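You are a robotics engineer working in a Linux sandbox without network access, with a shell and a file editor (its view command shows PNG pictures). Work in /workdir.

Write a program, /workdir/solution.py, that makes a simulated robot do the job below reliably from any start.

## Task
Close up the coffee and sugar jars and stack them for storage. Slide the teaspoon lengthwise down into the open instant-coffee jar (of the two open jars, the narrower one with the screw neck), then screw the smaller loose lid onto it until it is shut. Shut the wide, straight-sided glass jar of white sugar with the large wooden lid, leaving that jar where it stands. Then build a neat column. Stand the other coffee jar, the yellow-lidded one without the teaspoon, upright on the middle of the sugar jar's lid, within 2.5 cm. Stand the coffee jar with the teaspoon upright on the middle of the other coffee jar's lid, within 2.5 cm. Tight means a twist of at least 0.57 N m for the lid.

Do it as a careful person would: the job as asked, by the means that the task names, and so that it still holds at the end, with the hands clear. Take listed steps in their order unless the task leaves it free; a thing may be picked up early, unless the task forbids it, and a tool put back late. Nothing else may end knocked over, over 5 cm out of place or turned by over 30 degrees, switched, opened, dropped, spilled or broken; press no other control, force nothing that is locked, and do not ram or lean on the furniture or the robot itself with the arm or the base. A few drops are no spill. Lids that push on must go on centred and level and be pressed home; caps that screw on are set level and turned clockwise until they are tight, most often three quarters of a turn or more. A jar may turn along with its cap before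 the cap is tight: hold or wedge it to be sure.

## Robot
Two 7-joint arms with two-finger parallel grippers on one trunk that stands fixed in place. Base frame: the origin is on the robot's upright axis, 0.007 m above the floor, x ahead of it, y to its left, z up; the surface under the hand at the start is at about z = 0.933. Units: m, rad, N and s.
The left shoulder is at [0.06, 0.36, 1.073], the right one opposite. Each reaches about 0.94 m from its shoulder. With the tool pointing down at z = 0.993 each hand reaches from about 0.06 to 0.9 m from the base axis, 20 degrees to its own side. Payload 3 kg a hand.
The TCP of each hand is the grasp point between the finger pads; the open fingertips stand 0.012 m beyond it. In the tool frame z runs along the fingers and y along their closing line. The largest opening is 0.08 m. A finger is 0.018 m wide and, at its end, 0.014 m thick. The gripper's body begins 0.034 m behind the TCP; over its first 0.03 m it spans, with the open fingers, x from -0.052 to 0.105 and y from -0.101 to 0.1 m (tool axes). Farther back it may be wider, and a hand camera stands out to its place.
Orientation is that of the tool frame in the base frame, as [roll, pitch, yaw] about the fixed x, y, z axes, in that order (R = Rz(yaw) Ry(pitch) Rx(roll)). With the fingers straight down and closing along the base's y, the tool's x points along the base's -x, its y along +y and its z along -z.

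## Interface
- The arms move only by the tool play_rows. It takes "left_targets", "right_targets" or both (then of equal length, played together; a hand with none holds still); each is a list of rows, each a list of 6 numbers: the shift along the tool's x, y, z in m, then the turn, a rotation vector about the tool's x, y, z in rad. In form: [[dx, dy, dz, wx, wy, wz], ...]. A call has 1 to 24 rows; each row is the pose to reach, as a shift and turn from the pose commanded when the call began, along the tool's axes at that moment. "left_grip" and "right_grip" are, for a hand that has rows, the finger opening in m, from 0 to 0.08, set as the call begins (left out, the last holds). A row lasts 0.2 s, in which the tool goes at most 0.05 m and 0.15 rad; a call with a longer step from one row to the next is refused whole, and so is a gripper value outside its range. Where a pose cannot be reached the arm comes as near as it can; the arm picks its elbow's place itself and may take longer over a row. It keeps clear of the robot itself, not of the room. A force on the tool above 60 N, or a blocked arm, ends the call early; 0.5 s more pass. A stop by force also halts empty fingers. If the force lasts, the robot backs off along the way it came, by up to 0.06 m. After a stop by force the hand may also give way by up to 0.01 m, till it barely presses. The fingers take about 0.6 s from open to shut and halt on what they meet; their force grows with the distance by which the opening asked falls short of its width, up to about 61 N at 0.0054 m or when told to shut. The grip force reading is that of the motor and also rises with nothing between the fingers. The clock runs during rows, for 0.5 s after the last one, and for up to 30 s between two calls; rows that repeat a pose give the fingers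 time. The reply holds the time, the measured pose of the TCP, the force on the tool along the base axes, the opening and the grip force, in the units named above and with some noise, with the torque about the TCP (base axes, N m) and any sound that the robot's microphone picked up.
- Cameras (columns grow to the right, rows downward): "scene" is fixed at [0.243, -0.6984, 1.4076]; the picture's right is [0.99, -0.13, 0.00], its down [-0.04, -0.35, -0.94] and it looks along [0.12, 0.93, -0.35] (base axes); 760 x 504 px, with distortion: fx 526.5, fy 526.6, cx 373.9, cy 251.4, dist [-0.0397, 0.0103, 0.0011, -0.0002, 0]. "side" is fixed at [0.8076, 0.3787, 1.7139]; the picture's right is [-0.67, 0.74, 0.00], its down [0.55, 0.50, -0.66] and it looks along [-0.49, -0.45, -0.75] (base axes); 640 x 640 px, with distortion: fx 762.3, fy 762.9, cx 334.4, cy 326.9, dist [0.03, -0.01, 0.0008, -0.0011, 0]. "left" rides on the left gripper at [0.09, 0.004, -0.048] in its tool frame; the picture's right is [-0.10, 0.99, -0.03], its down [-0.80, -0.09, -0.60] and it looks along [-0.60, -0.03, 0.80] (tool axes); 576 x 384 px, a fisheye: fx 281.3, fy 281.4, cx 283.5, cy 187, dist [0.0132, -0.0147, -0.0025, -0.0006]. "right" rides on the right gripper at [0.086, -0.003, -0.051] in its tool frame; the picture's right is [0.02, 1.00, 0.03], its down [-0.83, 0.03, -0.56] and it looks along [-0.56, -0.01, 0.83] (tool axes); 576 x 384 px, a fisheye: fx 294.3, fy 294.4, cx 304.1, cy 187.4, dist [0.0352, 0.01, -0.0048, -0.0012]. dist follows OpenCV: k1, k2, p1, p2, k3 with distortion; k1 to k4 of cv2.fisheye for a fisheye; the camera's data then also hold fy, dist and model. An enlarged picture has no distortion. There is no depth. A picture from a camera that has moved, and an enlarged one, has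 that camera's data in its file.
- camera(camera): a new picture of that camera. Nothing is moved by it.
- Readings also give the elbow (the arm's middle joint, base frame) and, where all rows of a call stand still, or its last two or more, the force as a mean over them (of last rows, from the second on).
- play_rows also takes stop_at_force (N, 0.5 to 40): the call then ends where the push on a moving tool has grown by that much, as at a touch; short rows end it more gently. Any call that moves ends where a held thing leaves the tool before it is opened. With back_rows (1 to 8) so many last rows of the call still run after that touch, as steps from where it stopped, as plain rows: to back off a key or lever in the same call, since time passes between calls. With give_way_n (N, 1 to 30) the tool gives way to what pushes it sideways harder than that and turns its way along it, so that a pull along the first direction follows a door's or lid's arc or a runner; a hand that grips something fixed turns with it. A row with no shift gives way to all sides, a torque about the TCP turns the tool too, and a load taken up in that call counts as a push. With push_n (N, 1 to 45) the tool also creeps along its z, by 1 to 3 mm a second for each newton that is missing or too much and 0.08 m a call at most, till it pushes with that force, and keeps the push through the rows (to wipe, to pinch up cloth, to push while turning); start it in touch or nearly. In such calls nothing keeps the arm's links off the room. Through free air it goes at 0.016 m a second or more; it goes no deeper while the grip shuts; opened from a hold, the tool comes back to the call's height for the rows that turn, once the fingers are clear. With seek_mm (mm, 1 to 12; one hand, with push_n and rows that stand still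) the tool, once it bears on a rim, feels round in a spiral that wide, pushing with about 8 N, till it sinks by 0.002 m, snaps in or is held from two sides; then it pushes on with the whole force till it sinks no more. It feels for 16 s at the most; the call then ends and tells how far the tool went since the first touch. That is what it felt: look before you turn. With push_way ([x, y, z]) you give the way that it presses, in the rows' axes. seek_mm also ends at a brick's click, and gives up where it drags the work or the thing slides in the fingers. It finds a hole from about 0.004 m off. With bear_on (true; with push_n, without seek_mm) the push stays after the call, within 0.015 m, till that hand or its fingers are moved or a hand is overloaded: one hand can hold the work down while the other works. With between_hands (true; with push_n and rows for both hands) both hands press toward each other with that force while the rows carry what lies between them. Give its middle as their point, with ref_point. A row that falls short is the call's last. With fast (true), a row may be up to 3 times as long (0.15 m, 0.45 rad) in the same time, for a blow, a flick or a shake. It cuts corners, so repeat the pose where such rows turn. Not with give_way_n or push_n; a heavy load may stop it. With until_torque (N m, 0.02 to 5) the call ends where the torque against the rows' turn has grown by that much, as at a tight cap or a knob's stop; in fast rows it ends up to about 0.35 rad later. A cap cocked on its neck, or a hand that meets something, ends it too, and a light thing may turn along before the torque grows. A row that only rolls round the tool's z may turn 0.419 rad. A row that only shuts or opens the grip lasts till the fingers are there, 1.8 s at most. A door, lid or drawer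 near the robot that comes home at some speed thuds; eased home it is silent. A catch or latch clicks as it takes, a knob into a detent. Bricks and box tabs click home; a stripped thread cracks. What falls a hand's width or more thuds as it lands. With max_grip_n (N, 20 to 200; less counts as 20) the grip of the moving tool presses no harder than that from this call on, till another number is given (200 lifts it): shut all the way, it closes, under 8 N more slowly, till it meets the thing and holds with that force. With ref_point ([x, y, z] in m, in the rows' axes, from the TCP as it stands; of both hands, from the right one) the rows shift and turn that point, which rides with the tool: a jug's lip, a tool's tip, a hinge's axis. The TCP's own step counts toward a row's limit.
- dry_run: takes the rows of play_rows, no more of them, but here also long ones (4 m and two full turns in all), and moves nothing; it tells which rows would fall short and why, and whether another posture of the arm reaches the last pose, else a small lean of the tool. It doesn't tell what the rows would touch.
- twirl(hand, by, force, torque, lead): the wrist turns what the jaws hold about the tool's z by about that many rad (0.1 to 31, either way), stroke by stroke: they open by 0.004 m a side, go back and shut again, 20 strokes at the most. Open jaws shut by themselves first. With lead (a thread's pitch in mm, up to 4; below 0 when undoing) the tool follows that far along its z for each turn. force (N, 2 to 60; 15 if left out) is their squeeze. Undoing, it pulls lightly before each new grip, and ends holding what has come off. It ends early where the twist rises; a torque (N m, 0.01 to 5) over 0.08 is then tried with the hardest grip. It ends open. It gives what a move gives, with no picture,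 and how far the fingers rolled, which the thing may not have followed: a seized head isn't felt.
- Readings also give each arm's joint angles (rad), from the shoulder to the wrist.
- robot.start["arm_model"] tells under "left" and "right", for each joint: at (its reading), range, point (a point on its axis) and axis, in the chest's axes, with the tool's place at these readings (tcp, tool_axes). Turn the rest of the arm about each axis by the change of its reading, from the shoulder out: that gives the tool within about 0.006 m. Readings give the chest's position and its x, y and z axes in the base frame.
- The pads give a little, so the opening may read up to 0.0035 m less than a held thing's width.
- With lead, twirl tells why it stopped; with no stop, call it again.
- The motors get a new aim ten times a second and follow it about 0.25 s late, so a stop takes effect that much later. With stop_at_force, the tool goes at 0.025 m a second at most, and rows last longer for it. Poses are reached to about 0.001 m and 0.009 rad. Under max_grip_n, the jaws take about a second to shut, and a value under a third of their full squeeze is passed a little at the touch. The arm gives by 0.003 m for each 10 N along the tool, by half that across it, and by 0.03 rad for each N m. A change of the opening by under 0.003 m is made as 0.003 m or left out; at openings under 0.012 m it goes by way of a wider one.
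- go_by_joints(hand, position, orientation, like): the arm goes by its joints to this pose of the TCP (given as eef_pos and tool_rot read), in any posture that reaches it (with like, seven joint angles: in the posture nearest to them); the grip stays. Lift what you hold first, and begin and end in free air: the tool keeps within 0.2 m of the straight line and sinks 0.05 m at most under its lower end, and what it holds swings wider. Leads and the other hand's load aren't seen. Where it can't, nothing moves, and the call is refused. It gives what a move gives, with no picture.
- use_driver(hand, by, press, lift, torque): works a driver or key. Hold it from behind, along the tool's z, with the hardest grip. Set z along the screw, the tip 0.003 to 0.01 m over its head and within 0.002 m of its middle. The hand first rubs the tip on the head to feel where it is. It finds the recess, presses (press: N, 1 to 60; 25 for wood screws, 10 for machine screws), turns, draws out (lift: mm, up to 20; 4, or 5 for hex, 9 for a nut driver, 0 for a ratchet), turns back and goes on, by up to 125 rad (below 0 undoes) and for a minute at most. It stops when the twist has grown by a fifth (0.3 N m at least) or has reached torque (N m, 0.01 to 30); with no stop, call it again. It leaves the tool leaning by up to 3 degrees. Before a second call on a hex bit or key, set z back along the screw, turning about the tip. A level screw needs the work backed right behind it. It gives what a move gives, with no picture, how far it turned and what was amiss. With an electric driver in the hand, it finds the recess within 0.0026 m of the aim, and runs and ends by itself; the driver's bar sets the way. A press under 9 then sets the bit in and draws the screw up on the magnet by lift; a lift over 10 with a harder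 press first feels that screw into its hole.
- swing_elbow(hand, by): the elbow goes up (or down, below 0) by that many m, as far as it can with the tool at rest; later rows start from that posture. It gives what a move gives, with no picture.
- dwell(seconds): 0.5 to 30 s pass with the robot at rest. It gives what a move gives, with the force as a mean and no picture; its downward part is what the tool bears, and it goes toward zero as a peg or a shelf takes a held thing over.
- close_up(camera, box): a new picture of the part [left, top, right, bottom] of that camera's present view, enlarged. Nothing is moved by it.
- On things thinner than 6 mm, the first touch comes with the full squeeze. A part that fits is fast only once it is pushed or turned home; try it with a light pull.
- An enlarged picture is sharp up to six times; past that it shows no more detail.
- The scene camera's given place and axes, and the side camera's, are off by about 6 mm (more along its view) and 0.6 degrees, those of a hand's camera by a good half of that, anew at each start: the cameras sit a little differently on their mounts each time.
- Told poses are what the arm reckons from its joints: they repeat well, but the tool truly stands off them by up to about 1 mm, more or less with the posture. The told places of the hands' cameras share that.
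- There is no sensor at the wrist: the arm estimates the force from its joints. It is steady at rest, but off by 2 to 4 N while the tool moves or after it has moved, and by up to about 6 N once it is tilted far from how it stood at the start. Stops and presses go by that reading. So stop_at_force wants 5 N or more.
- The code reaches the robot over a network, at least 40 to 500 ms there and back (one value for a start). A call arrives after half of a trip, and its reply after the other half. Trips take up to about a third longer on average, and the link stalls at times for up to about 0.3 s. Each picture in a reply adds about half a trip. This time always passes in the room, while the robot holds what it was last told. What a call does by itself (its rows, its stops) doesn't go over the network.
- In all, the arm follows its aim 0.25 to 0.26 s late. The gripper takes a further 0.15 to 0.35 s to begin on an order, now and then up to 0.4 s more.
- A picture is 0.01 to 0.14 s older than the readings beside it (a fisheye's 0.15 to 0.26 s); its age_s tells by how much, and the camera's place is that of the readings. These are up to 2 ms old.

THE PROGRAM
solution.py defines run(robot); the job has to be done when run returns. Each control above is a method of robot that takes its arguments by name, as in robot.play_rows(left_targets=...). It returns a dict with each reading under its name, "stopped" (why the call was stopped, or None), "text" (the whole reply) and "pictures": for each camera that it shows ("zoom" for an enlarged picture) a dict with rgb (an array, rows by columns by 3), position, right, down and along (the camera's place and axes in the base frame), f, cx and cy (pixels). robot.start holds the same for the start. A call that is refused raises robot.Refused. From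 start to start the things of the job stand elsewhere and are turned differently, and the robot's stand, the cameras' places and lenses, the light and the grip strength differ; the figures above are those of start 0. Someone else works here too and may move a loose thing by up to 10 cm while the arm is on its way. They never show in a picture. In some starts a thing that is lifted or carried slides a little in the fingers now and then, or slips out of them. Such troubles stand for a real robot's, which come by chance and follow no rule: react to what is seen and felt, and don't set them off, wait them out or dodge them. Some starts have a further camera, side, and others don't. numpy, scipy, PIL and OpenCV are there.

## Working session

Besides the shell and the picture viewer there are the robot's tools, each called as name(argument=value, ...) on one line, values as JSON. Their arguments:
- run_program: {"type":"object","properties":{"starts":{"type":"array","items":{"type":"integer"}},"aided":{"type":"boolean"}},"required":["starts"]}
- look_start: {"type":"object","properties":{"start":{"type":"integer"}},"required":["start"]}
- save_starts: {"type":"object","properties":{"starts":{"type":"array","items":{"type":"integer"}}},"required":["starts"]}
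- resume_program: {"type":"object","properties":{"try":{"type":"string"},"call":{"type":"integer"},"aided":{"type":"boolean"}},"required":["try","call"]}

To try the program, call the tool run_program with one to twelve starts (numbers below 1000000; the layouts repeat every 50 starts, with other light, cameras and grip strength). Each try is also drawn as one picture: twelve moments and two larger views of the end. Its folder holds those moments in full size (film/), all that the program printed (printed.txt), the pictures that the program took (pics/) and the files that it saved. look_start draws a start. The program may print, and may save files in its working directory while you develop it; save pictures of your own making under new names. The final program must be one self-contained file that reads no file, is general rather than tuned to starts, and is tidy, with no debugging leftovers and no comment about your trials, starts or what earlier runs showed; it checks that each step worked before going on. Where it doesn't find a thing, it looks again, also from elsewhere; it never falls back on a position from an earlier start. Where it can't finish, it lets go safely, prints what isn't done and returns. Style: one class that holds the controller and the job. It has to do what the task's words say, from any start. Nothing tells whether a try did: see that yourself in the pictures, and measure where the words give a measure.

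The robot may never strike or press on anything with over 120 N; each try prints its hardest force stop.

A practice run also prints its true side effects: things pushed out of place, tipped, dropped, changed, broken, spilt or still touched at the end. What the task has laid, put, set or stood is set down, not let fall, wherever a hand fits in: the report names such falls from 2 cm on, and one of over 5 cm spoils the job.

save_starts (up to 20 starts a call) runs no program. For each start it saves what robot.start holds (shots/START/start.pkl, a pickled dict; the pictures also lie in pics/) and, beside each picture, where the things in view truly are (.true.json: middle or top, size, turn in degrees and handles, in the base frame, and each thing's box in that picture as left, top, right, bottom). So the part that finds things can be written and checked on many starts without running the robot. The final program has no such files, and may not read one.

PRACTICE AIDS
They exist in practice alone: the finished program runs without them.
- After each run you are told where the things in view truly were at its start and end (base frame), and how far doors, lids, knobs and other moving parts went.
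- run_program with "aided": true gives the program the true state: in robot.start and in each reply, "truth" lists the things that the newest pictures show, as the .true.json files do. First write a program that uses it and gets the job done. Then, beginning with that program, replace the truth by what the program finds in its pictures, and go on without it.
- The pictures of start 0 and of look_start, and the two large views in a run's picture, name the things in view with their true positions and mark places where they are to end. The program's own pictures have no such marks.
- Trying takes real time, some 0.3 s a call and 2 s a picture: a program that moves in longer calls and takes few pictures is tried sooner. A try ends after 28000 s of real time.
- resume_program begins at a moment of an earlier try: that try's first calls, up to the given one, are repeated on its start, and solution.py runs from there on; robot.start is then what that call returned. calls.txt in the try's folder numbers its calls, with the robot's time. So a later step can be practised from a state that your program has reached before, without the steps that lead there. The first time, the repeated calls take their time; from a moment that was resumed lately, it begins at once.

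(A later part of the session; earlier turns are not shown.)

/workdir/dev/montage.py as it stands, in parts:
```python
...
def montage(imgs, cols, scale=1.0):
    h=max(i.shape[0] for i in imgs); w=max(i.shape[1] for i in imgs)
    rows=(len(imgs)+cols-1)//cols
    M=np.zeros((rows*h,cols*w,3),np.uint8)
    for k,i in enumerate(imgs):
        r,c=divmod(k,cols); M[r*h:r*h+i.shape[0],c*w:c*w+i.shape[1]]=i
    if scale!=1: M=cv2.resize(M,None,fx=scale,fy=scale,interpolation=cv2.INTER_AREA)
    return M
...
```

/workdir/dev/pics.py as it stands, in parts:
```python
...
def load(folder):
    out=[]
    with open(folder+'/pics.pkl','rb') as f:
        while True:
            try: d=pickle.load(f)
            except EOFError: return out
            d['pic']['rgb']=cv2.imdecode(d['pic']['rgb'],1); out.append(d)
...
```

```bash
cd /workdir && cat src/f_job.py src/g_run.py
```

```text
    # ------------------------------------------------------------ taking and setting down

    def reach_for(self, name, grasps, gap=OPEN, make_room=True):
        """Bring one hand or both close over a thing and see that it is still there.

        grasps gives the options, whose paths begin with a hovering and a gripping pose.
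        """
        for turn in range(6):
            self.locate(name)
            if self.looks[name] == "fallen":
                self.stand_up(name)
                continue
            if make_room and turn < 3 and self.make_room(name, grasps, gap, {"full", "jar"} | {name} & {"wood"}):
                continue
            paths = self.begin(grasps(), f"reach the {NAMES[name]}", gap, (name,))
            if self.still_there(next(iter(paths)), name):
                return paths
        raise Trouble(f"the {NAMES[name]} does not stay where it was seen")

    def make_room(self, name, grasps, gap, movable):
        """If a thing is hard to get at, shift one of the movable things. Tells whether it did."""
        self.rise()
        options, moves = grasps(), []
        cost = min(self.weigh(options, gap, (name,))[0].min(), HOPELESS / 2)
        if cost < 3 + 5 * len(options[0][0]):
            return False
        for other in filter(self.on_table, sorted(movable)):
            was = self.things[other]
            for rank, spot in enumerate(self.free_spots(other)):
                self.things[other] = spot
                price = 0.4 * rank + 6 * np.linalg.norm(spot - was) + 1.5 * (self.looks[other] == "jar")
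                moves.append((self.weigh(grasps(), gap, (name,))[0].min() + price, other, spot))
            self.things[other] = was
        for after, other, spot in sorted(moves, key=lambda move: move[0]):
            if after < cost - 2:
                with contextlib.suppress(Blocked):
                    self.drag_lid(spot) if other == "wood" else self.carry(other, spot, make_room=False)
                    return True
        return False

    def free_spots(self, name):
        """A few bare places on the table for a thing: the roomiest and handiest first."""
        grid = np.array(list(itertools.product(np.arange(0.26, 0.66, 0.02), np.arange(-0.3, 0.36, 0.02))))
        here = self.things[name][:2]
        others = np.array([place[:2] for other, place in self.things.items() if other != name])
        way = here + np.linspace(0.3 if name == "wood" else 1, 1, 8)[:, None, None] * (grid - here)
        apart = np.linalg.norm(way[:, :, None] - others, axis=3)
        price = (60 * (np.maximum(0, 0.24 - apart[-1]) ** 2).sum(1) + np.linalg.norm(grid - [0.45, 0.05], axis=1)
                 + 0.5 * np.linalg.norm(grid - here, axis=1))
        room = on_map(patch_mean(self.bare, ring(0, 0.085)), grid)
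        spots = []
        for i in np.argsort(price):
            if (len(spots) < 4 and apart[:, i].min() > 0.11
                    and all(np.linalg.norm(grid[i] - spot[:2]) > 0.06 for spot in [here, *spots])
                    and room[i] > 0.93):
                spots.append(np.r_[grid[i], self.table])
        return spots

    def touch_down(self, hand, height, margin=0.012):
        """Lower the hand until it meets something at about that height; returns how far above."""
        if self.aim[hand][2] > height + margin:
            self.go({hand: at_height(self.aim[hand], height + margin)}, 0.06)
        stopped = self.move({hand: at_height(self.aim[hand], height - 0.012)}, 0.008, stop_at_force=6)
        if not stopped or "row's line" not in stopped:
            raise Trouble(stopped or f"nothing was felt under the {hand} hand")
        return self.measured(hand)[2] - height

    def seize(self, hand, name, least, most, force=200):
        """Shut the fingers on a thing that has to be between least and most wide."""
        before = self.reading(hand, "finger_gap")
        if not least < self.grip(hand, 0, force) < most:
            self.grip(hand, before)
            raise Trouble(f"the fingers missed the {NAMES[name]}")
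        self.held[hand] = name

    def release(self, hand, gap=OPEN):
        """Loosen the fingers, and then open them."""
        if gap > self.grip(hand, self.reading(hand, "finger_gap") + 0.005):
            self.grip(hand, gap)
        self.held.pop(hand, None)

    def jar_grasps(self, name, foot):
        """Ways to take a jar by its top and stand it with its foot at the given point."""
        options, top = [], self.top_of(name) - [0, 0, 0.012]
        goal = top + foot - self.things[name]
        high = max(goal[2] + 0.03, top[2] + 0.21 * self.on_table(name))
        for hand, heading, swing, tilt in itertools.product(HANDS, HEADINGS, (0, -0.7, 0.7),
                                                            np.radians([0, 25, 45, 65, 80])):
            grasp, stand = (pose_at(point, turn, tilt, (0, 0, 0.002 + 0.003 * tilt))
                            for point, turn in ((top, heading), (goal, heading + swing)))
            options.append(({hand: [raised(grasp, 0.07), grasp, at_height(grasp, high), at_height(stand, high),
                                    stand, raised(backed(stand, 0.06), 0.03)]}, tilt + 0.2 * abs(swing)))
        return options

    def carry(self, name, foot, make_room=True):
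        (hand, path), = self.reach_for(name, lambda: self.jar_grasps(name, foot), OPEN, make_room).items()
        _, grasp, lifted, over, stand, away = path
        self.creep({hand: grasp})
        self.seize(hand, name, 0.054, 0.072)
        self.go({hand: raised(grasp, 0.02)}, 0.05)
        self.go({hand: lifted})
        self.go({hand: over}, 0.12)
        self.touch_down(hand, stand[2], 0.025)
        self.release(hand)
        self.place(name, foot)
        self.go({hand: away}, 0.06)

    def stand_up(self, name):
        """Take a fallen jar by its cap and raise it, with the edge of its foot just over the table."""
        def raisings():
            (radius, height), yaw, options = SIZES[name], self.yaws[name], []
            angles = np.linspace(0, np.pi / 2, 5)
            caps = self.things[name] + np.c_[np.outer((height / 2 - CAP_HOLD) * np.cos(angles), compass(yaw)),
                                             (radius - 0.002) * np.cos(angles) + (height - 0.004) * np.sin(angles)]
            for hand, (turn, tilt) in itertools.product(HANDS, RAISING_GRIPS):
                arc = [pose_at(cap, yaw + turn, tilt + np.cos(turn) * angle, (0, 0, 0.003))
                       for cap, angle in zip(caps, angles)]
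                options.append(({hand: [raised(arc[0], 0.08), *arc, raised(backed(arc[-1], 0.06), 0.03)]}, 0))
            return options

        if self.make_room(name, raisings, OPEN, {"full", "jar"} - {name}):
            return
        (hand, (_, grasp, *arc, away)), = self.begin(raisings(), f"raise the {NAMES[name]}", OPEN, (name,)).items()
        self.creep({hand: grasp})
        self.seize(hand, name, 0.054, 0.072)
        for pose in arc:
            self.go({hand: pose}, 0.06)
        self.touch_down(hand, arc[-1][2] - 0.008)
        self.release(hand)
        self.looks[name] = "full"
        self.place(name, self.things[name])
        self.go({hand: away}, 0.06)

    def put_back(self, hand):
        """Set what hangs under the hand down where it came from."""
        name, here, options = self.held[hand], self.aim[hand], []
        top = self.things[name] + [0, 0, SIZES[name][1] - 0.008 if name in SIZES else 0.014]
        high = max(here[2], top[2] + 0.195)
        for swing in np.arange(-3, 3.1, 0.25):
            stand = pose_at(top, here[3] + swing, here[4])
            options.append(({hand: [here, at_height(here, high), at_height(stand, top[2] + 0.195), stand,
                                    raised(stand, 0.06)]}, 0.1 * abs(swing)))
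        _, up, over, stand, away = self.plan(options, f"put the {NAMES[name]} down", from_here=(hand,))[0][hand]
        self.go({hand: up}, 0.1)
        self.go({hand: over})
        self.touch_down(hand, stand[2], 0.025)
        self.release(hand)
        self.place(name, self.things[name])
        self.go({hand: away}, 0.06)

    def meeting_places(self):
        """Places for the hands to meet, each with a price that is low over bare table."""
        return zip(MEETING_PLACES, 2 * (1 - on_map(patch_mean(self.bare, ring(0, 0.09)), MEETING_PLACES)))

    # ------------------------------------------------------------ the teaspoon

    def spoon_insertions(self, hand):
        x, y, rim = self.top_of("jar")
        return [({hand: [[x, y, rim + height, heading, 0] for height in (SPOON_LENGTH + 0.015, -0.01, 0.05)]}, 0)
                for heading in HEADINGS]

    def spoon_grasps(self):
        """Grips across the stem that leave the end of the handle free for the other hand."""
        options = []
        for hand in HANDS:
            later = self.weigh(self.spoon_insertions(OTHER[hand]), 0.02, ("jar",))[0].min()
            for along, (turn, tilt, price) in itertools.product((-0.02, -0.012, -0.004), SPOON_GRIPS):
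                point = [*(self.things["spoon"][:2] + along * compass(self.yaws["spoon"])), self.table]
                grasp = pose_at(point, self.yaws["spoon"] + turn, tilt, (-np.sign(tilt) * TIP_HALF_WIDTH, 0, TIP_AHEAD))
                options.append(({hand: [raised(grasp, 0.06), grasp, raised(grasp, 0.06)]},
                                later + price + 60 * (along + 0.02)))
        return options

    def pick_spoon(self):
        """Take the spoon off the table. Returns the hand, and the handle's end and way in its frame."""
        (hand, (hover, grasp, _)), = self.reach_for("spoon", self.spoon_grasps, 0.035).items()
        felt = self.touch_down(hand, grasp[2])
        self.go({hand: raised(self.aim[hand], 0.001)}, 0.02)
        self.seize(hand, "spoon", 0.003, 0.016, 40)
        self.correct({"table": np.eye(1)}, np.array([felt]), 0.001 ** 2)
        way = np.r_[compass(self.yaws["spoon"]), 0]
        end = np.r_[self.things["spoon"][:2], self.table + 0.005] - SPOON_LENGTH / 2 * way
        end, way = (end - self.measured(hand)[:3]) @ self.tool_axes(hand), way @ self.tool_axes(hand)
        self.go({hand: hover}, 0.06)
        return hand, end, way

    def hand_over(self, giver, end, way):
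        """Let the other hand take the end of the handle, in line with its fingers."""
        taker, options = OTHER[giver], []
        for ((x, y), price), heading, slant in itertools.product(self.meeting_places(), HEADINGS, np.radians([25, 50])):
            point, facing = [x, y, self.table + 0.38], np.sign(way[0])
            offer = pose_at(point, heading + np.pi * (facing < 0), facing * slant - np.arctan2(way[0], way[2]),
                            end + 0.004 * way)
            for take in (pose_at(point, heading, slant), pose_at(point, heading + np.pi, -slant)):
                options.append(({giver: [offer, offer, backed(offer, 0.1)],
                                 taker: [backed(take, 0.14), take, take]}, price))
        paths = self.begin(options, "hand the teaspoon over", 0.035)
        self.go({taker: paths[taker][1]}, 0.08)
        self.seize(taker, "spoon", 0.004, 0.016, 40)
        self.release(giver, 0.035)
        self.go({giver: paths[giver][2]})
        return taker

    def stow_spoon(self):
        hand = self.hand_over(*self.pick_spoon())
        _, inside, out = self.reach_for("jar", partial(self.spoon_insertions, hand), 0.02, make_room=False)[hand]
        if self.move({hand: inside}, 0.025, stop_at_force=6):
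            raise Trouble("the teaspoon met something on its way into the jar")
        self.release(hand, 0)
        self.go({hand: out}, 0.04)
        del self.things["spoon"], self.looks["spoon"]

    # ------------------------------------------------------------ the screw cap

    def screwings(self, hands, stroke=STROKE):
        x, y, top = self.top_of("jar")
        keys = ((0.13, 0), (-CAP_HOLD, 0), (-CAP_HOLD, stroke), (0.19, stroke))
        return [({hand: [[x, y, top + height, heading - turn, 0] for height, turn in keys]}, 0)
                for hand, heading in itertools.product(hands, FINE_HEADINGS)]

    def cap_grasps(self):
        options = []
        for hand in HANDS:
            later = self.weigh(self.screwings([hand]), OPEN, ("jar",))[0].min()
            for heading in FINE_HEADINGS:
                grasp = pose_at(self.top_of("cap") - [0, 0, CAP_HOLD], heading, 0)
                options.append(({hand: [raised(grasp, 0.07), grasp, raised(grasp, 0.07)]}, later))
        return options

    def seat_cap(self, hand, seat):
        """Lower the cap over the neck. Where it lands on the rim, the torque tells which way it is off."""
        for _ in range(14):
            if self.touch_down(hand, seat[2], 0.03) < 0.008:
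                return
            on_rim = self.aim[hand]
            light = self.feel(hand)
            self.go({hand: raised(on_rim, -0.005)}, 0.02)
            twist = (self.feel(hand) - light)[3:]
            self.go({hand: raised(on_rim, 0.002)}, 0.02)
            self.go({hand: on_rim + [*(0.0008 * compass(np.arctan2(twist[0], -twist[1]))), 0.002, 0, 0]})
        raise Trouble("the cap did not drop over the neck")

    def set_cap(self):
        (hand, (hover, grasp, _)), = self.reach_for("cap", self.cap_grasps).items()
        self.creep({hand: grasp})
        self.seize(hand, "cap", 0.058, 0.072)
        self.go({hand: hover}, 0.06)
        path = self.reach_for("jar", partial(self.screwings, [hand]), make_room=False)[hand]
        self.seat_cap(hand, raised(path[1], 0.006))
        self.held[hand] = "jar"
        self.looks["jar"] = "full"
        del self.things["cap"], self.looks["cap"]

    def hand_on_cap(self, stroke):
        """The hand that holds the cap on its jar. If none does, one takes it with room for that stroke."""
        if not self.held:
            (hand, path), = self.reach_for("jar", partial(self.screwings, HANDS, stroke)).items()
            self.go({hand: raised(path[1], 0.05)}, 0.08)
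            self.creep({hand: raised(path[1], -0.003)})
            self.seize(hand, "jar", 0.058, 0.072)
        return next(iter(self.held))

    def screw_cap(self):
        """Screw the cap down until it sinks no more and the jar turns along with it."""
        hand, drop = self.hand_on_cap(STROKE), PITCH * STROKE / (2 * np.pi)
        start = at_height(self.aim[hand], self.table + SIZES["jar"][1] - CAP_HOLD + 0.001)
        for stroke in range(4):
            if stroke:
                self.release(hand)
                self.go({hand: start}, 0.2)
                self.seize(hand, "jar", 0.058, 0.072)
            self.go({hand: raised(self.aim[hand], -0.0035)}, 0.02)
            before = self.measured(hand)[2]
            self.go({hand: self.aim[hand] - [0, 0, drop, STROKE, 0]})
            self.go({hand: at_height(self.aim[hand], self.measured(hand)[2])}, 0.02)
            print("sunk", before - self.aim[hand][2])
            if stroke and before - self.aim[hand][2] < 0.8 * drop:
                return
        raise Trouble("the cap does not run down its thread")

    def tighten_cap(self):
        """Lift the jar by its cap, take its waist with the other hand and twist the cap tight."""
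        hand, options = self.hand_on_cap(0), []
        self.go({hand: raised(self.aim[hand], 0.02)}, 0.05)
        self.go({hand: raised(self.aim[hand], 0.175)})
        helper, here = OTHER[hand], self.aim[hand]
        for ((x, y), price), back, side in itertools.product(self.meeting_places(), np.arange(-2.1, 4, 0.3), (0, np.pi)):
            top = np.array([x, y, self.table + 0.40, here[3] + back, 0])
            waist = pose_at(top[:3] - [0, 0, WAIST_BELOW], top[3] + side, -np.pi / 2, (0, 0, 0.007))
            options.append(({hand: [here, top, top - [0, 0, 0, 1.2, 0]],
                             helper: [backed(waist, 0.14), waist, waist]}, price))
        paths, postures = self.plan(options, "hold the jar with both hands", from_here=(hand,))
        self.go({hand: paths[hand][1]})
        away, waist, _ = paths[helper]
        self.fly(helper, away, postures[helper])
        self.go({helper: waist}, 0.06, OPEN)
        self.seize(helper, "jar", 0.066, 0.079)
        self.twist(hand)
        self.release(helper)
        self.go({helper: away}, 0.08)
        self.park(helper)
        self.put_back(hand)

    def twist(self, hand):
        """Turn the cap against the other hand until both feel that it is tight."""
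        def torque():
            return (self.feel(hand)[5] - self.reading(OTHER[hand], "torque")[2]) / 2

        def turn(angle, **options):
            return self.move({hand: self.aim[hand] - [0, 0, PITCH * angle / (2 * np.pi), angle, 0]}, 0.03, **options)

        start = self.aim[hand]
        for _ in range(6):
            slack = torque()
            if turn(1.0, until_torque=0.35):
                for _ in range(12):
                    turn(0.01)
                    print("torque", torque() - slack)
                    if torque() - slack > TIGHT:
                        return
            self.grip(hand, OPEN)
            self.go({hand: start})
            self.grip(hand, 0)
        raise Trouble("the cap did not become tight")

    # ------------------------------------------------------------ the wooden lid

    def drag_lid(self, spot):
        """Slide the wooden lid over the table under two fingertips."""
        def strokes():
            level = self.top_of("wood")[2] + TIP_AHEAD
            keys = [(self.things["wood"], 0.06), (self.things["wood"], 0), (spot, 0), (spot, 0.06)]
            return [({hand: [[*place[:2], level + up, heading, 0] for place, up in keys]}, 0)
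                    for hand, heading in itertools.product(HANDS, FINE_HEADINGS)]

        (hand, (_, on, there, away)), = self.reach_for("wood", strokes, LID_GAP, make_room=False).items()
        level = on[2] + self.touch_down(hand, on[2]) - 0.003
        self.go({hand: at_height(on, level)}, 0.02)
        self.go({hand: at_height(there, level)}, 0.05)
        self.go({hand: away}, 0.06)
        self.place("wood", spot)

    def lid_grasps(self):
        """Ways to carry the lid, which is too wide for one hand, between the fingertips of both."""
        edge, over = self.top_of("wood") - [0, 0, 0.007], self.top_of("sugar") + [0, 0, 0.05]
        reach = np.sqrt(SIZES["wood"][0] ** 2 - (LID_GAP / 2) ** 2)
        keys = [(edge + [0, 0, 0.07], 0, 0.012), (edge, 0, 0.012), (edge, 0, -LID_SQUEEZE),
                (np.r_[edge[:2], over[2]], 0, -LID_SQUEEZE), (over, 1, -LID_SQUEEZE), (over, 1, 0.03)]
        options = []
        for bearing, tilts, swing in itertools.product(np.radians(np.arange(-190, 11, 10)), LID_TILTS, (0, -0.6, 0.6)):
            paths = {hand: [] for hand in HANDS}
            for (point, arrived, out), (hand, tilt) in itertools.product(keys, zip(HANDS, tilts)):
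                inward = bearing + np.pi * (hand == "right") + swing * arrived
                paths[hand].append(pose_at(point - (reach + out) * np.r_[compass(inward), 0], inward + np.pi * (tilt < 0),
                                           tilt, (np.sign(tilt) * TIP_HALF_WIDTH, 0, TIP_AHEAD)))
            options.append((paths, abs(swing) + (tilts[0] != tilts[1])))
        return options

    def lay_lid(self):
        self.locate("sugar")
        paths = self.reach_for("wood", self.lid_grasps, LID_GAP)

        def hold(key, up, speed):
            self.go({hand: raised(pose, up) for hand, pose in stage(paths, key).items()}, speed)
            return np.linalg.norm((self.reading("left", "contact_force") - self.reading("right", "contact_force"))[:2]) / 2

        self.creep(stage(paths, 1))
        for key, up, speed in ((2, 0, 0.02), (2, 0.02, 0.04), (3, 0, 0.1), (4, 0, 0.1), (4, -0.02, 0.05)):
            if hold(key, up, speed) < 7:
                raise Trouble("the wooden lid is not between the hands")
        hold(4, -0.038, 0.015)
        hold(5, -0.038, 0.03)
        self.place("wood", self.top_of("sugar") - [0, 0, 0.009])
        hold(5, 0, 0.1)

    def press_lid(self):
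        """Feel whether the lid lies level, and if so press it home. Otherwise returns its high side."""
        top = self.top_of("wood") + [0, 0, TIP_AHEAD]
        ways = compass(np.radians([60, 180, 300]))
        points = np.vstack([top + 0.033 * np.c_[ways, np.zeros(3)], top])
        options = [({hand: [pose_at(point + [0, 0, 0.02], heading, 0) for point in points]}, 0)
                   for hand, heading in itertools.product(HANDS, HEADINGS)]
        (hand, path), = self.begin(options, "press the lid home", 0.004, ("sugar", "wood")).items()
        heights = []
        for hover in path:
            self.go({hand: at_height(self.aim[hand], hover[2])})
            self.go({hand: hover})
            heights.append(self.touch_down(hand, top[2], 0.02))
        print("heights", np.array(heights))
        level = self.lid_caught or np.ptp(heights) < 0.0025 and max(heights) < 0.006
        if level:
            self.push_down(hand)
        self.go({hand: raised(path[-1], 0.02)}, 0.05)
        return None if level else np.arctan2(*(heights[:3] @ ways)[::-1])

    def push_down(self, hand):
        """Press harder and harder, until the lid has snapped in under a firm push or the most is reached."""
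        unloaded = self.feel(hand)[2]
        for _ in range(12):
            push = self.feel(hand)[2] - unloaded
            if push > (FIRM_PUSH if self.lid_caught else MOST_PUSH):
                return
            self.go({hand: raised(self.aim[hand], -min(0.008, (MOST_PUSH + 3 - push) / 3500))}, 0.012)
        raise Trouble("the wooden lid could not be pressed home")

    def nudge_lid(self, side):
        """Push the lid from that side until it is flush with the jar's wall."""
        gap, rim = 0.06, self.top_of("sugar")
        flush = np.sqrt(SIZES["wood"][0] ** 2 - (gap / 2) ** 2) + TIP_HALF_WIDTH - 0.0015
        keys = ((0.025, 0.06), (0.025, 0.01), (0, 0.01), (0.015, 0.01), (0.015, 0.06))
        options = [({hand: [pose_at(rim + [*((flush + out) * compass(side + off)), up], side + off + turn, 0)
                            for out, up in keys]}, 10 * abs(off))
                   for hand, off, turn in itertools.product(HANDS, (0, -0.3, 0.3), (0, np.pi))]
        (hand, path), = self.begin(options, "centre the wooden lid", gap, ("sugar", "wood")).items()
        for pose, speed in zip(path[1:], (0.05, 0.01, 0.03, 0.1)):
            self.go({hand: pose}, speed)

    def shut_sugar(self):
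        if self.on_table("wood"):
            self.lay_lid()
        for _ in range(5):
            high_side = self.press_lid()
            if high_side is None:
                return
            self.nudge_lid(high_side)
        raise Trouble("the wooden lid does not lie level")

    # ------------------------------------------------------------ the column

    def stack(self, name, base):
        for _ in range(3):
            if not self.on_table(name):
                self.locate(name)
                if np.linalg.norm(self.things[name] - self.top_of(base)) < 0.012:
                    return
            if self.on_table(name):
                self.locate(base)
            if self.on_table("wood"):
                self.shut_sugar()
            if self.on_table(base):
                self.stack(base, "wood")
            self.carry(name, self.top_of(base))
        raise Trouble(f"the {NAMES[name]} does not stand on the middle of the {NAMES[base]}")

    # ------------------------------------------------------------ the whole job

    def recover(self):
        """After a mishap: draw the empty hands clear and set down what is still held."""
        self.call("dwell", seconds=2)
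        for hand, name in list(self.held.items()):
            if self.reading(hand, "finger_gap") < (0.0012 if name == "spoon" else 0.05):
                del self.held[hand]
                self.place(name, self.things[name])
            elif name != "spoon" and np.linalg.norm(self.aim[hand][:3] - self.top_of(name) + [0, 0, CAP_HOLD]) < 0.012:
                self.release(hand)
        if len(self.held) == 2:
            self.release(list(self.held)[1])
        for hand in set(HANDS) - set(self.held) - self.parked:
            pose = self.aim[hand]
            self.move({hand: backed(pose, 0.1) if self.held else raised(pose, 0.06)}, 0.06)
        for hand in list(self.held):
            self.park(OTHER[hand])
            self.put_back(hand)

    def run(self):
        steps = [("finding the things", self.survey),
                 ("putting the teaspoon into the coffee jar", self.stow_spoon),
                 ("setting the cap on that jar", self.set_cap),
                 ("screwing the cap down", self.screw_cap),
                 ("tightening the cap", self.tighten_cap),
                 ("shutting the sugar jar", self.shut_sugar),
                 ("standing the full coffee jar on the sugar jar", lambda: self.stack("full", "wood")),
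                 ("standing the jar with the teaspoon on top", lambda: self.stack("jar", "full"))]
        failures = 0
        while steps and failures < 5:
            try:
                steps[0][1]()
                steps, failures = steps[1:], 0
            except (Trouble, self.robot.Refused) as trouble:
                say(f"Trouble {self.n} while {steps[0][0]}: {trouble}")
                failures += 1
                self.shunned += self.last_begun.items()
                with contextlib.suppress(Trouble, self.robot.Refused):
                    self.recover()
        with contextlib.suppress(Trouble, self.robot.Refused):
            self.rise()
            for hand in HANDS:
                self.park(hand)
        say("Not done: " + "; ".join(what for what, _ in steps) if steps else "The job is done.")


def run(robot):
    Job(robot).run()
```

```bash
cd /workdir && cat dev/mk.sh dev/seeing.py dev/log.py dev/res.py dev/ed.py dev/surv.py dev/pics.py dev/t_col.py dev/t_plan.py dev/env.py dev/seg.sh; ls runs | tail -20; ls shots | wc -l
```

```text
#!/bin/bash
# usage: mk.sh extra.py...   (resume helper: includes ARM)
cd /workdir
( cat src/[a-f]_*.py dev/log.py; python3 -c "
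import pickle;print('ARM=',pickle.load(open('shots/0/start.pkl','rb'))['arm_model'])"; cat "$@" ) > solution.py
class Seeing(Logged):
    """vision in control, truth only for the log"""
    KEEP=True
    def err(s,name):
        if name not in s.tr or name not in s.things: return '?'
        v=s.tr[name]; e=(s.things[name]-np.r_[v[:2],v[5]])*1000
        return ' '.join('%.1f'%x for x in e)+(' yaw %.1f'%np.degrees(wrap(s.yaws['spoon']-np.radians(v[3]))) if name=='spoon' else '')
    def seen(s,view,name,change,q): print(f'    fit {name} {(change*1000).round(1)} q {q:.2f}'); s.lastq=q; s.lastc=change
    def voted(s,name,m):
        i=np.unravel_index(m.argmax(),m.shape); d=np.linalg.norm(MAP-MAP[i],axis=-1)
        s.votes.append(f'{name[:2]}{name[-2:] if name[-2:]!=name[:2] else str()} {m[i]:.2f}/{(m*(d>0.06)).max():.2f}')
    def find_things(s,p,lost):
        s.votes=[]; r=super().find_things(p,lost)
        print('  survey',s.n,len(p),*s.votes,r); print('    errs',' | '.join(k+' '+s.err(k) for k in s.things))
        s.surveys=getattr(s,'surveys',0)+1
        if (r or s.surveys>1) and s.surveys<6: say('  survey',s.n,len(p),*s.votes,r)
        return r
    def picture(s,hand,point=None,radius=0):
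        p=super().picture(hand,point,radius)
        if s.KEEP:
            import inspect
            f=inspect.stack()[1]
            pickle.dump(dict(n=s.n,pic=dict(p,rgb=cv2.imencode('.png',p['rgb'])[1]),tag=getattr(s,'tag',None) or f.function,name=f.frame.f_locals.get('name'),tr=dict(s.tr),things=dict(s.things),mount=dict(s.mount),table=s.table,held=dict(s.held),looks=dict(s.looks),yaw=s.yaws.get('spoon'),yaws=dict(s.yaws),tcp=s.reading(hand,'eef_pos')),open('pics.pkl','ab'))
        return p
    def locate(s,name):
        super().locate(name); print('  located',name,s.err(name))
    def still_there(s,hand,name):
        ok=super().still_there(hand,name)
        (print if ok else say)(f'  there? {s.n} {name} {ok} {(s.lastc*1000).round(1)} q {s.lastq:.2f} true err',s.err(name))
        return ok
    def snap(s,tag,hand,point=None,radius=0,name=None):
        s.tag=tag; s.picture(hand,point,radius); s.tag=None
    def tip(s,hand,d): return s.reading(hand,'eef_pos')+s.tool_axes(hand)@np.array(d,float)
    def hand_over(s,giver,end,way):
        h=super().hand_over(giver,end,way); s.snap('taken',h)
        v=s.tr['spoon']; print('  spoon in hand',((v[:3]-s.reading(h,'eef_pos'))@s.tool_axes(h)*1000).round(0)); return h
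    def correct(s,slopes,error,noise):
        t=s.table; ok=super().correct(slopes,error,noise)
        if 'table' in slopes: print('  felt',error,ok,'table err before %.1f after %.1f'%((t-s.tr['sugar'][5])*1e3,(s.table-s.tr['sugar'][5])*1e3))
        elif not ok: print('    gate refused',error)
        return ok
    def drag_lid(s,spot):
        say('  drag',s.n,spot[:2]); super().drag_lid(spot); s.dragging=0
    def touch_down(s,hand,*a):
        import inspect
        s.dragging=inspect.stack()[1].function=='drag_lid'; return super().touch_down(hand,*a)
    def push_down(s,hand):
        super().push_down(hand); (print if s.lid_caught else say)('  pressed',s.reading(hand,'contact_force')[2],'caught',s.lid_caught)
def run(robot): Seeing(robot).run()

# ======== dev only
import pickle, time
np.set_printoptions(suppress=True, precision=4, linewidth=200)
_print=print; _log=open('log.txt','w')
def print(*a): _print(*a,file=_log,flush=True)
def say(*a): _print(*a); print(*a)
class Logged(Job):
    VERBOSE=True
    def __init__(s, robot):
        s.n=0; s.tr={}; s.inhand={}; s.t0=time.process_time(); s.data=[]
        super().__init__(robot)
        s.track(robot.start)
    def note(s,purpose,costs):
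        print(f'  plan {purpose}: best {costs.min():.2f} ok {(costs<50).sum()}/{len(costs)} cpu {time.process_time()-s.t0:.0f}')
    def track(s,rep):
        th=[t for t in rep.get('truth') or [] if 'centre' in t and 'size' in t]
        tops=[t['top'][:2] for t in rep.get('truth') or [] if t['name']=='coffee jar' and 'top' in t]
        new={}
        val=lambda t: np.r_[t['centre'],t['yaw'],t['tilt'],t['foot_top_z']]
        for t in th:
            c=np.array(t['centre'])
            if t['name']=='teaspoon': new['spoon']=val(t)
            elif t['name'].startswith('glass'): new['sugar']=val(t)
            elif t['name']=='lid' and max(t['size'])>0.09: new['wood']=val(t)
        js=[t for t in th if t['name']=='coffee jar']
        for t in js:
            c=np.array(t['centre'])
            if 'jar' in s.tr and 'full' in s.tr:
                if len(js)==2:
                    o=np.array([u for u in js if u is not t][0]['centre']); d=lambda a,k: np.linalg.norm(a-s.tr[k][:3])**0.5
                    k='jar' if d(c,'jar')+d(o,'full')<d(c,'full')+d(o,'jar') else 'full'
                else: k='jar' if np.linalg.norm(c-s.tr['jar'][:3])<np.linalg.norm(c-s.tr['full'][:3]) else 'full'
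            else: k='jar' if any(np.hypot(*(c[:2]-p))<0.01 for p in tops) else 'full'
            new[k]=val(t)
        f=new.get('full',s.tr.get('full'))
        for t in th:
            if t['name']=='lid' and max(t['size'])<0.09 and f is not None and np.linalg.norm(np.array(t['centre'])-f[:3]-[0,0,0.072])>0.035: new['cap']=val(t)
        out=[]
        for k,v in new.items():
            o=s.tr.get(k)
            if o is None or np.abs(v[:3]-o[:3]).max()>0.0005 or np.abs(v[3:5]-o[3:5]).max()>0.5:
                rel=''
                for h in HANDS:
                    d=(v[:3]-s.reading(h,'eef_pos'))@s.tool_axes(h)
                    if np.linalg.norm(d)<0.11: rel+=f' in {h[0]} {(d*1000).round(0)}'
                out.append(f'      ~ {k} {v[:3]} yaw {v[3]:.0f} tilt {v[4]:.0f} z {v[5:]}{rel}')
            s.tr[k]=v
            for h in HANDS:
                d=(v[:3]-s.reading(h,'eef_pos'))@s.tool_axes(h); key=(k,h)
                if s.held.get(h)==k or (k=='wood' and np.linalg.norm(d)<0.07 and np.linalg.norm(s.reading(h,'contact_force')[:2])>7):
                    if key in s.inhand and np.linalg.norm(d-s.inhand[key])>0.0035 and v[5]-s.table>0.005: say(f'  slide {s.n} {k} {h[0]} {((d-s.inhand[key])*1000).round(0)} tilt {v[4]:.0f} h {v[5]-s.table:.2f}')
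                    s.inhand[key]=d
                else: s.inhand.pop(key,None)
            if o is not None and np.linalg.norm(v[:2]-o[:2])>0.004 and k in s.things and k not in s.held.values() and not getattr(s,'dragging',0) and not (k=='wood' and any(a=='wood' for a,b in s.inhand)):
                say(f'  moved {s.n} {k} {((v-o)[:3]*1000).round(0)} yaw {v[3]-o[3]:.0f} tilt {v[4]:.0f} hands {[round(float(np.linalg.norm(o[:3]-s.reading(h,"eef_pos"))),2) for h in HANDS]}')
        if out: print('\n'.join(out))
    def call(s,control,**a):
        s.n+=1
        try: rep=super().call(control,**a)
        except s.robot.Refused as e:
            print(s.n,control,'REFUSED',e,a if control!='play_rows' else ''); raise
        hs=[h for h in HANDS if h+'_targets' in a or a.get('hand')==h]
        if len(s.held)==2: hs=HANDS
        r=s.reading
        txt=' | '.join(f"{h[0]} {r(h,'eef_pos')} h{np.degrees(s.measured(h)[3]):.0f} t{np.degrees(s.measured(h)[4]):.0f} F{r(h,'contact_force')} Tz {r(h,'torque')[2]} g {r(h,'finger_gap')}" for h in hs)
        for l in rep['text'].split('\n'):
            if 'heard' in l and (s.lid_caught is False or 'snap' not in l): say('  ',s.n,l)
        extra=[l for l in rep['text'].split('\n') if 'heard' in l or 'reach' in l or (control=='twirl' and not l.startswith(('left_','right_','chest','head')))]
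        print(s.n,f"{rep.get('t',0):.0f}s",control[:6],txt,('STOP '+rep['stopped'][:150]) if rep['stopped'] else '',extra or '')
        if rep['stopped'] and 'limit' in rep['stopped']: print('   joints',[r(h,'joint angles') for h in hs])
        s.track(rep)
        return rep
def resumed(robot,cls=None):
    """a job object for a resumed try"""
    robot.start['arm_model']=ARM
    st=dict(robot.start); st.update(robot.dwell(seconds=0.5)); pics={}; truth=[]
    for c in ('scene','left','right'):
        r=robot.camera(camera=c); pics.update(r['pictures']); truth=r.get('truth')
    st['pictures']=pics; st['truth']=truth; robot.start.update(st)
    return (cls or Seeing)(robot)
class Ed:
    def __init__(s,p): s.p='/workdir/'+p; s.s=open(s.p).read()
    def sub(s,a,b,n=1):
        assert s.s.count(a)==n or (n==0 and a in s.s),(s.s.count(a),a); s.s=s.s.replace(a,b); return s
    def between(s,a,b,new):
        i=s.s.index(a); j=s.s.index(b,i) if b else len(s.s); s.s=s.s[:i]+new+s.s[j:]; return s
    def __enter__(s): return s
    def __exit__(s,t,*a):
        if t is None: open(s.p,'w').write(s.s)
# all survey picture sets with truth: yields (label, pictures, truth{name:(x,y,yaw)}, T)
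import numpy as np, itertools
from pics import allruns
def surveys(first=30,last=999,old=True):
    if old:
        from data import runs
        for s,D,L in runs():
            yield f'o{s}',[d['pic'] for d in D if d['tag']=='survey'],{k:np.array(L[k]) for k in ('cap','full','wood','sugar','jar','spoon')},L['T']
    for r,s,D in allruns(first,last):
        S=list(itertools.takewhile(lambda d:d['tag']=='survey',D))[:6]
        if not S: continue
        tr=S[-1]['tr']
        if len(tr)<6: continue
        yield f'{r}/{s}',[d['pic'] for d in S],{k:np.r_[v[:2],np.radians(v[3])] for k,v in tr.items()},tr['sugar'][5]
import pickle,glob,re,cv2
def load(folder):
    out=[]
    with open(folder+'/pics.pkl','rb') as f:
        while True:
            try: d=pickle.load(f)
            except EOFError: return out
            d['pic']['rgb']=cv2.imdecode(d['pic']['rgb'],1); out.append(d)
def allruns(first=30,last=999):
    for f in sorted(glob.glob('/workdir/runs/*/pics.pkl')):
        r,s=map(int,re.findall(r'(\d+)_start(\d+)',f)[0])
        if first<=r<=last: yield r,s,load(f[:-9])
exec(open('/workdir/dev/env.py').read())
from surv import surveys
from montage import montage
ims=[]
for lab,P,tr,T in surveys():
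    V=[view_from(p) for p in P]; out=[]
    for k,hh in(('cap',0.025),('wood',0.024)):
        p=np.r_[tr[k][:2],T+hh]; v=max(V,key=lambda v:on_map(coverage(v,T+hh),p))
        t=blur(v['tones'],1.5); u=np.nanmedian(plan_view(v,t,T,np.nan)[TABLE_MIDDLE],0)
        c=sample(v,t,p[None,None])[0,0]
        out.append(' '.join('%5.2f'%x for x in c-u))
    print('%6s'%lab,' | '.join(out),'| table',' '.join('%5.2f'%x for x in u))
    if lab=='36/16': ims+=[V[1]['rgb'][:,:,::-1],V[5]['rgb'][:,:,::-1]]
cv2.imwrite('view/a.jpg',montage(ims,2))
exec(open('/workdir/dev/env.py').read())
from layouts import layout
class R: Refused=ValueError
def job(s):
    r=R(); r.start=pickle.load(open(f'shots/{s}/start.pkl','rb')); j=Job(r); L=layout(s); j.table=L['T']; j.note=lambda *a:None
    for k in NAMES:
        if k in L: j.things[k]=np.r_[L[k][:2],j.table]
    j.yaws['spoon']=L['spoon'][2]
    for h in HANDS:
        pose=np.array([[0.36,SIDE[h]*0.5,j.table+0.45,np.pi+SIDE[h]*0.5,0]])
        j.rests[h]=j.now[h+'_joint angles']=first_posture(j.arms[h],pose,np.zeros(1))[0][0]; j.take_aim(h,pose[0])
    return j
if __name__=='__main__':
  out=[]
  for s in range(40):
    j=job(s); j.things.pop('cap',None); c=[]
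    for SHOULDER_LIMIT in (1.25,1.5,2.8):
        c.append(j.weigh(j.lid_grasps(),LID_GAP,('wood',))[0].min())
        if c[0]<6: break
    if c[0]>=6: out.append(f'{s}: '+' '.join('%.0f'%x for x in c))
  print(' | '.join(out))
import sys,glob,pickle
sys.path.insert(0,'/workdir/dev')
for f in sorted(glob.glob('/workdir/src/*.py')): pass
exec(compile(''.join(open(f).read() for f in sorted(glob.glob('/workdir/src/*.py'))),'/tmp/all_src.py','exec'))
open('/tmp/all_src.py','w').write(''.join(open(f).read() for f in sorted(glob.glob('/workdir/src/*.py'))))
np.set_printoptions(suppress=True,precision=4,linewidth=160)
#!/bin/bash
# seg.sh run from to [grep -v pattern]
sed -n "/^$2 /,/^$3 /p" /workdir/runs/$1/log.txt | grep -v "dwell\|close_${4:+\|$4}" | sed 's/play_r//; s/stopped in //; s/the commanded.*//; s/the force on the tool changed by as much as was asked/touch/' | tr -s ' ' | cut -c1-200
031_start4
031_start6
032_start10
032_start4
032_start6
032_start7
032_start8
032_start9
033_start10
034_start8
035_start0
035_start10
036_start11
036_start12
036_start13
036_start14
036_start15
036_start16
036_start17
036_start19
40
```

```bash
cd /workdir && cat dev/layouts.py dev/data.py dev/montage.py && python3 dev/t_col.py
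```

```text
import json,pickle,glob,numpy as np
def layout(s):
    th={}
    for f in glob.glob(f'/workdir/shots/{s}/pics/*.true.json'):
        for t in json.load(open(f))['things']:
            th[(t['name'],tuple(t.get('centre',t.get('top'))))]=t
    return parse(list(th.values()))
def parse(th):
    L={'clutter':[]}
    tops=[t['top'][:2] for t in th if t['name']=='coffee jar' and 'top' in t]
    for t in th:
        if 'centre' not in t or 'size' not in t: continue
        c=np.array(t['centre'])
        if t['name']=='teaspoon': L['spoon']=np.r_[c[:2],np.radians(t['yaw'])]
        elif t['name']=='coffee jar':
            L['jar' if any(np.hypot(*(c[:2]-p))<0.01 for p in tops) else 'full']=c[:2]
        elif t['name'].startswith('glass'): L['sugar']=c[:2]; L['T']=t['foot_top_z'][0]
        elif t['name']=='lid':
            if t['size'][0]>0.08: L['wood']=c[:2]
            elif c[2]<1.0: L['cap']=c[:2]
        else: L['clutter'].append(t)
    return L
import glob,pickle,re,numpy as np,sys
sys.path.insert(0,'/workdir/dev')
from layouts import parse
def runs():
    for f in sorted(glob.glob('/workdir/runs/00[89]_start*/data.pkl'),key=lambda f:int(re.findall(r'start(\d+)',f)[0])):
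        D=pickle.load(open(f,'rb'))
        yield int(re.findall(r'start(\d+)',f)[0]),D,D[-1]['L']
import sys, pickle, numpy as np, cv2
def montage(imgs, cols, scale=1.0):
    h=max(i.shape[0] for i in imgs); w=max(i.shape[1] for i in imgs)
    rows=(len(imgs)+cols-1)//cols
    M=np.zeros((rows*h,cols*w,3),np.uint8)
    for k,i in enumerate(imgs):
        r,c=divmod(k,cols); M[r*h:r*h+i.shape[0],c*w:c*w+i.shape[1]]=i
    if scale!=1: M=cv2.resize(M,None,fx=scale,fy=scale,interpolation=cv2.INTER_AREA)
    return M
if __name__=='__main__':
    cam=sys.argv[1]; a,b=int(sys.argv[2]),int(sys.argv[3])
    imgs=[]
    for s in range(a,b):
        d=pickle.load(open(f'shots/{s}/start.pkl','rb'))
        if cam not in d['pictures']: continue
        i=d['pictures'][cam]['rgb'][:,:,::-1].copy()
        cv2.putText(i,str(s),(10,30),0,1,(0,0,255),2)
        imgs.append(i)
    cv2.imwrite(f'view/m_{cam}_{a}.jpg',montage(imgs,int(sys.argv[4]),float(sys.argv[5])),[1,92])
    o0  0.08  0.18  1.37 | -0.13  0.17  0.14 | table  4.72  0.10  0.56
    o1  0.21  0.32  1.63 |  0.15  0.26  0.36 | table  4.66  0.19  0.37
    o3 -0.08  0.28  1.53 | -0.10  0.23  0.34 | table  4.95  0.09  0.34
    o5 -0.06  0.11  1.28 | -0.07  0.12  0.41 | table  4.64  0.24  0.71
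    o7  0.24  0.16  1.30 |  0.01  0.12  0.28 | table  4.81  0.18  0.43
    o9  0.21  0.13  1.31 | -0.14  0.14  0.42 | table  4.82  0.19  0.23
   o10  0.33  0.14  0.86 |  0.13  0.12  0.22 | table  4.82  0.20  0.42
   o11  0.25  0.20  0.92 | -0.01  0.23  0.36 | table  4.75  0.08  0.63
   o13  0.26  0.11  0.88 |  0.11  0.15  0.19 | table  4.66  0.16  0.56
   o18  0.09  0.31  0.77 | -0.06  0.30  0.07 | table  4.63  0.13  0.50
   o20  0.10  0.19  2.18 | -0.00  0.19  0.50 | table  4.95  0.06  0.43
   o24  0.17  0.23  0.97 | -0.37  0.28  0.37 | table  4.79  0.06  0.47
   o29  0.22  0.20  1.02 |  0.03  0.20  0.34 | table  4.90  0.03  0.38
   o35  0.01  0.18  0.66 | -0.12  0.17 -0.02 | table  4.86  0.14  0.69
 30/11  0.10  0.21  1.42 | -0.05  0.23  0.32 | table  4.81  0.08  0.64
 30/18  0.05  0.32  0.79 | -0.16  0.29  0.05 | table  4.83  0.13  0.50
 30/35  0.06  0.16  0.52 | -0.12  0.17 -0.02 | table  4.87  0.15  0.69
  31/0  0.01  0.17  1.76 | -0.11  0.16  0.10 | table  4.74  0.10  0.56
 31/18  0.05  0.32  0.80 | -0.16  0.29  0.05 | table  4.83  0.13  0.50
  31/4  0.13  0.22  2.14 |  0.07  0.20  0.43 | table  5.11  0.08  0.57
  31/6  0.32  0.25  0.76 |  0.16  0.28  0.11 | table  5.01  0.05  0.59
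 32/10  0.26  0.14  0.80 |  0.14  0.11  0.21 | table  4.96  0.20  0.41
  32/4  0.13  0.22  2.14 |  0.07  0.20  0.43 | table  5.12  0.08  0.56
  32/6  0.32  0.25  0.76 |  0.16  0.28  0.11 | table  5.05  0.05  0.59
  32/7  0.19  0.15  1.41 |  0.02  0.11  0.25 | table  4.87  0.18  0.43
  32/8  0.08  0.23  1.19 |  0.01  0.23  0.13 | table  4.81  0.15  0.39
  32/9  0.20  0.13  1.59 | -0.02  0.15  0.39 | table  4.77  0.19  0.23
  35/0  0.01  0.17  1.78 | -0.12  0.15  0.10 | table  4.79  0.10  0.56
 35/10  0.26  0.14  0.80 |  0.15  0.11  0.22 | table  4.96  0.20  0.41
 36/11  0.10  0.21  1.41 | -0.05  0.23  0.32 | table  4.81  0.08  0.64
 36/12  0.14  0.07  0.85 |  0.03  0.09  0.08 | table  5.02  0.19  0.53
 36/13  0.24  0.12  0.94 |  0.10  0.13  0.16 | table  4.77  0.18  0.59
 36/14  0.11  0.10  1.06 |  0.05  0.13  0.19 | table  4.83  0.08  0.50
 36/15  0.12  0.19  0.95 | -0.15  0.17  0.28 | table  4.81  0.15  0.40
 36/16  0.20 -0.01  0.92 |  0.02 -0.01  0.34 | table  4.98  0.14  0.23
 36/17 -0.10  0.12  2.17 | -0.12  0.14  0.38 | table  4.69  0.12  0.24
 36/19  0.30  0.11  2.06 |  0.08  0.11  0.46 | table  4.75  0.23  0.25
```

```bash
cd /workdir && cat > dev/v_scenes.py <<'EOF'
import sys,pickle,cv2,numpy as np
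sys.path.insert(0,'dev')
from montage import montage
ims=[]
for s in range(40):
    p=pickle.load(open(f'shots/{s}/start.pkl','rb'))['pictures']['scene']['rgb']
    im=cv2.resize(p[130:,150:650,::-1],(240,180),interpolation=cv2.INTER_AREA).copy(); cv2.putText(im,str(s),(3,15),0,0.5,(0,0,255),2); ims.append(im)
cv2.imwrite('view/a.jpg',montage(ims,8))
EOF
python3 dev/v_scenes.py
```

```text
(no output)
```

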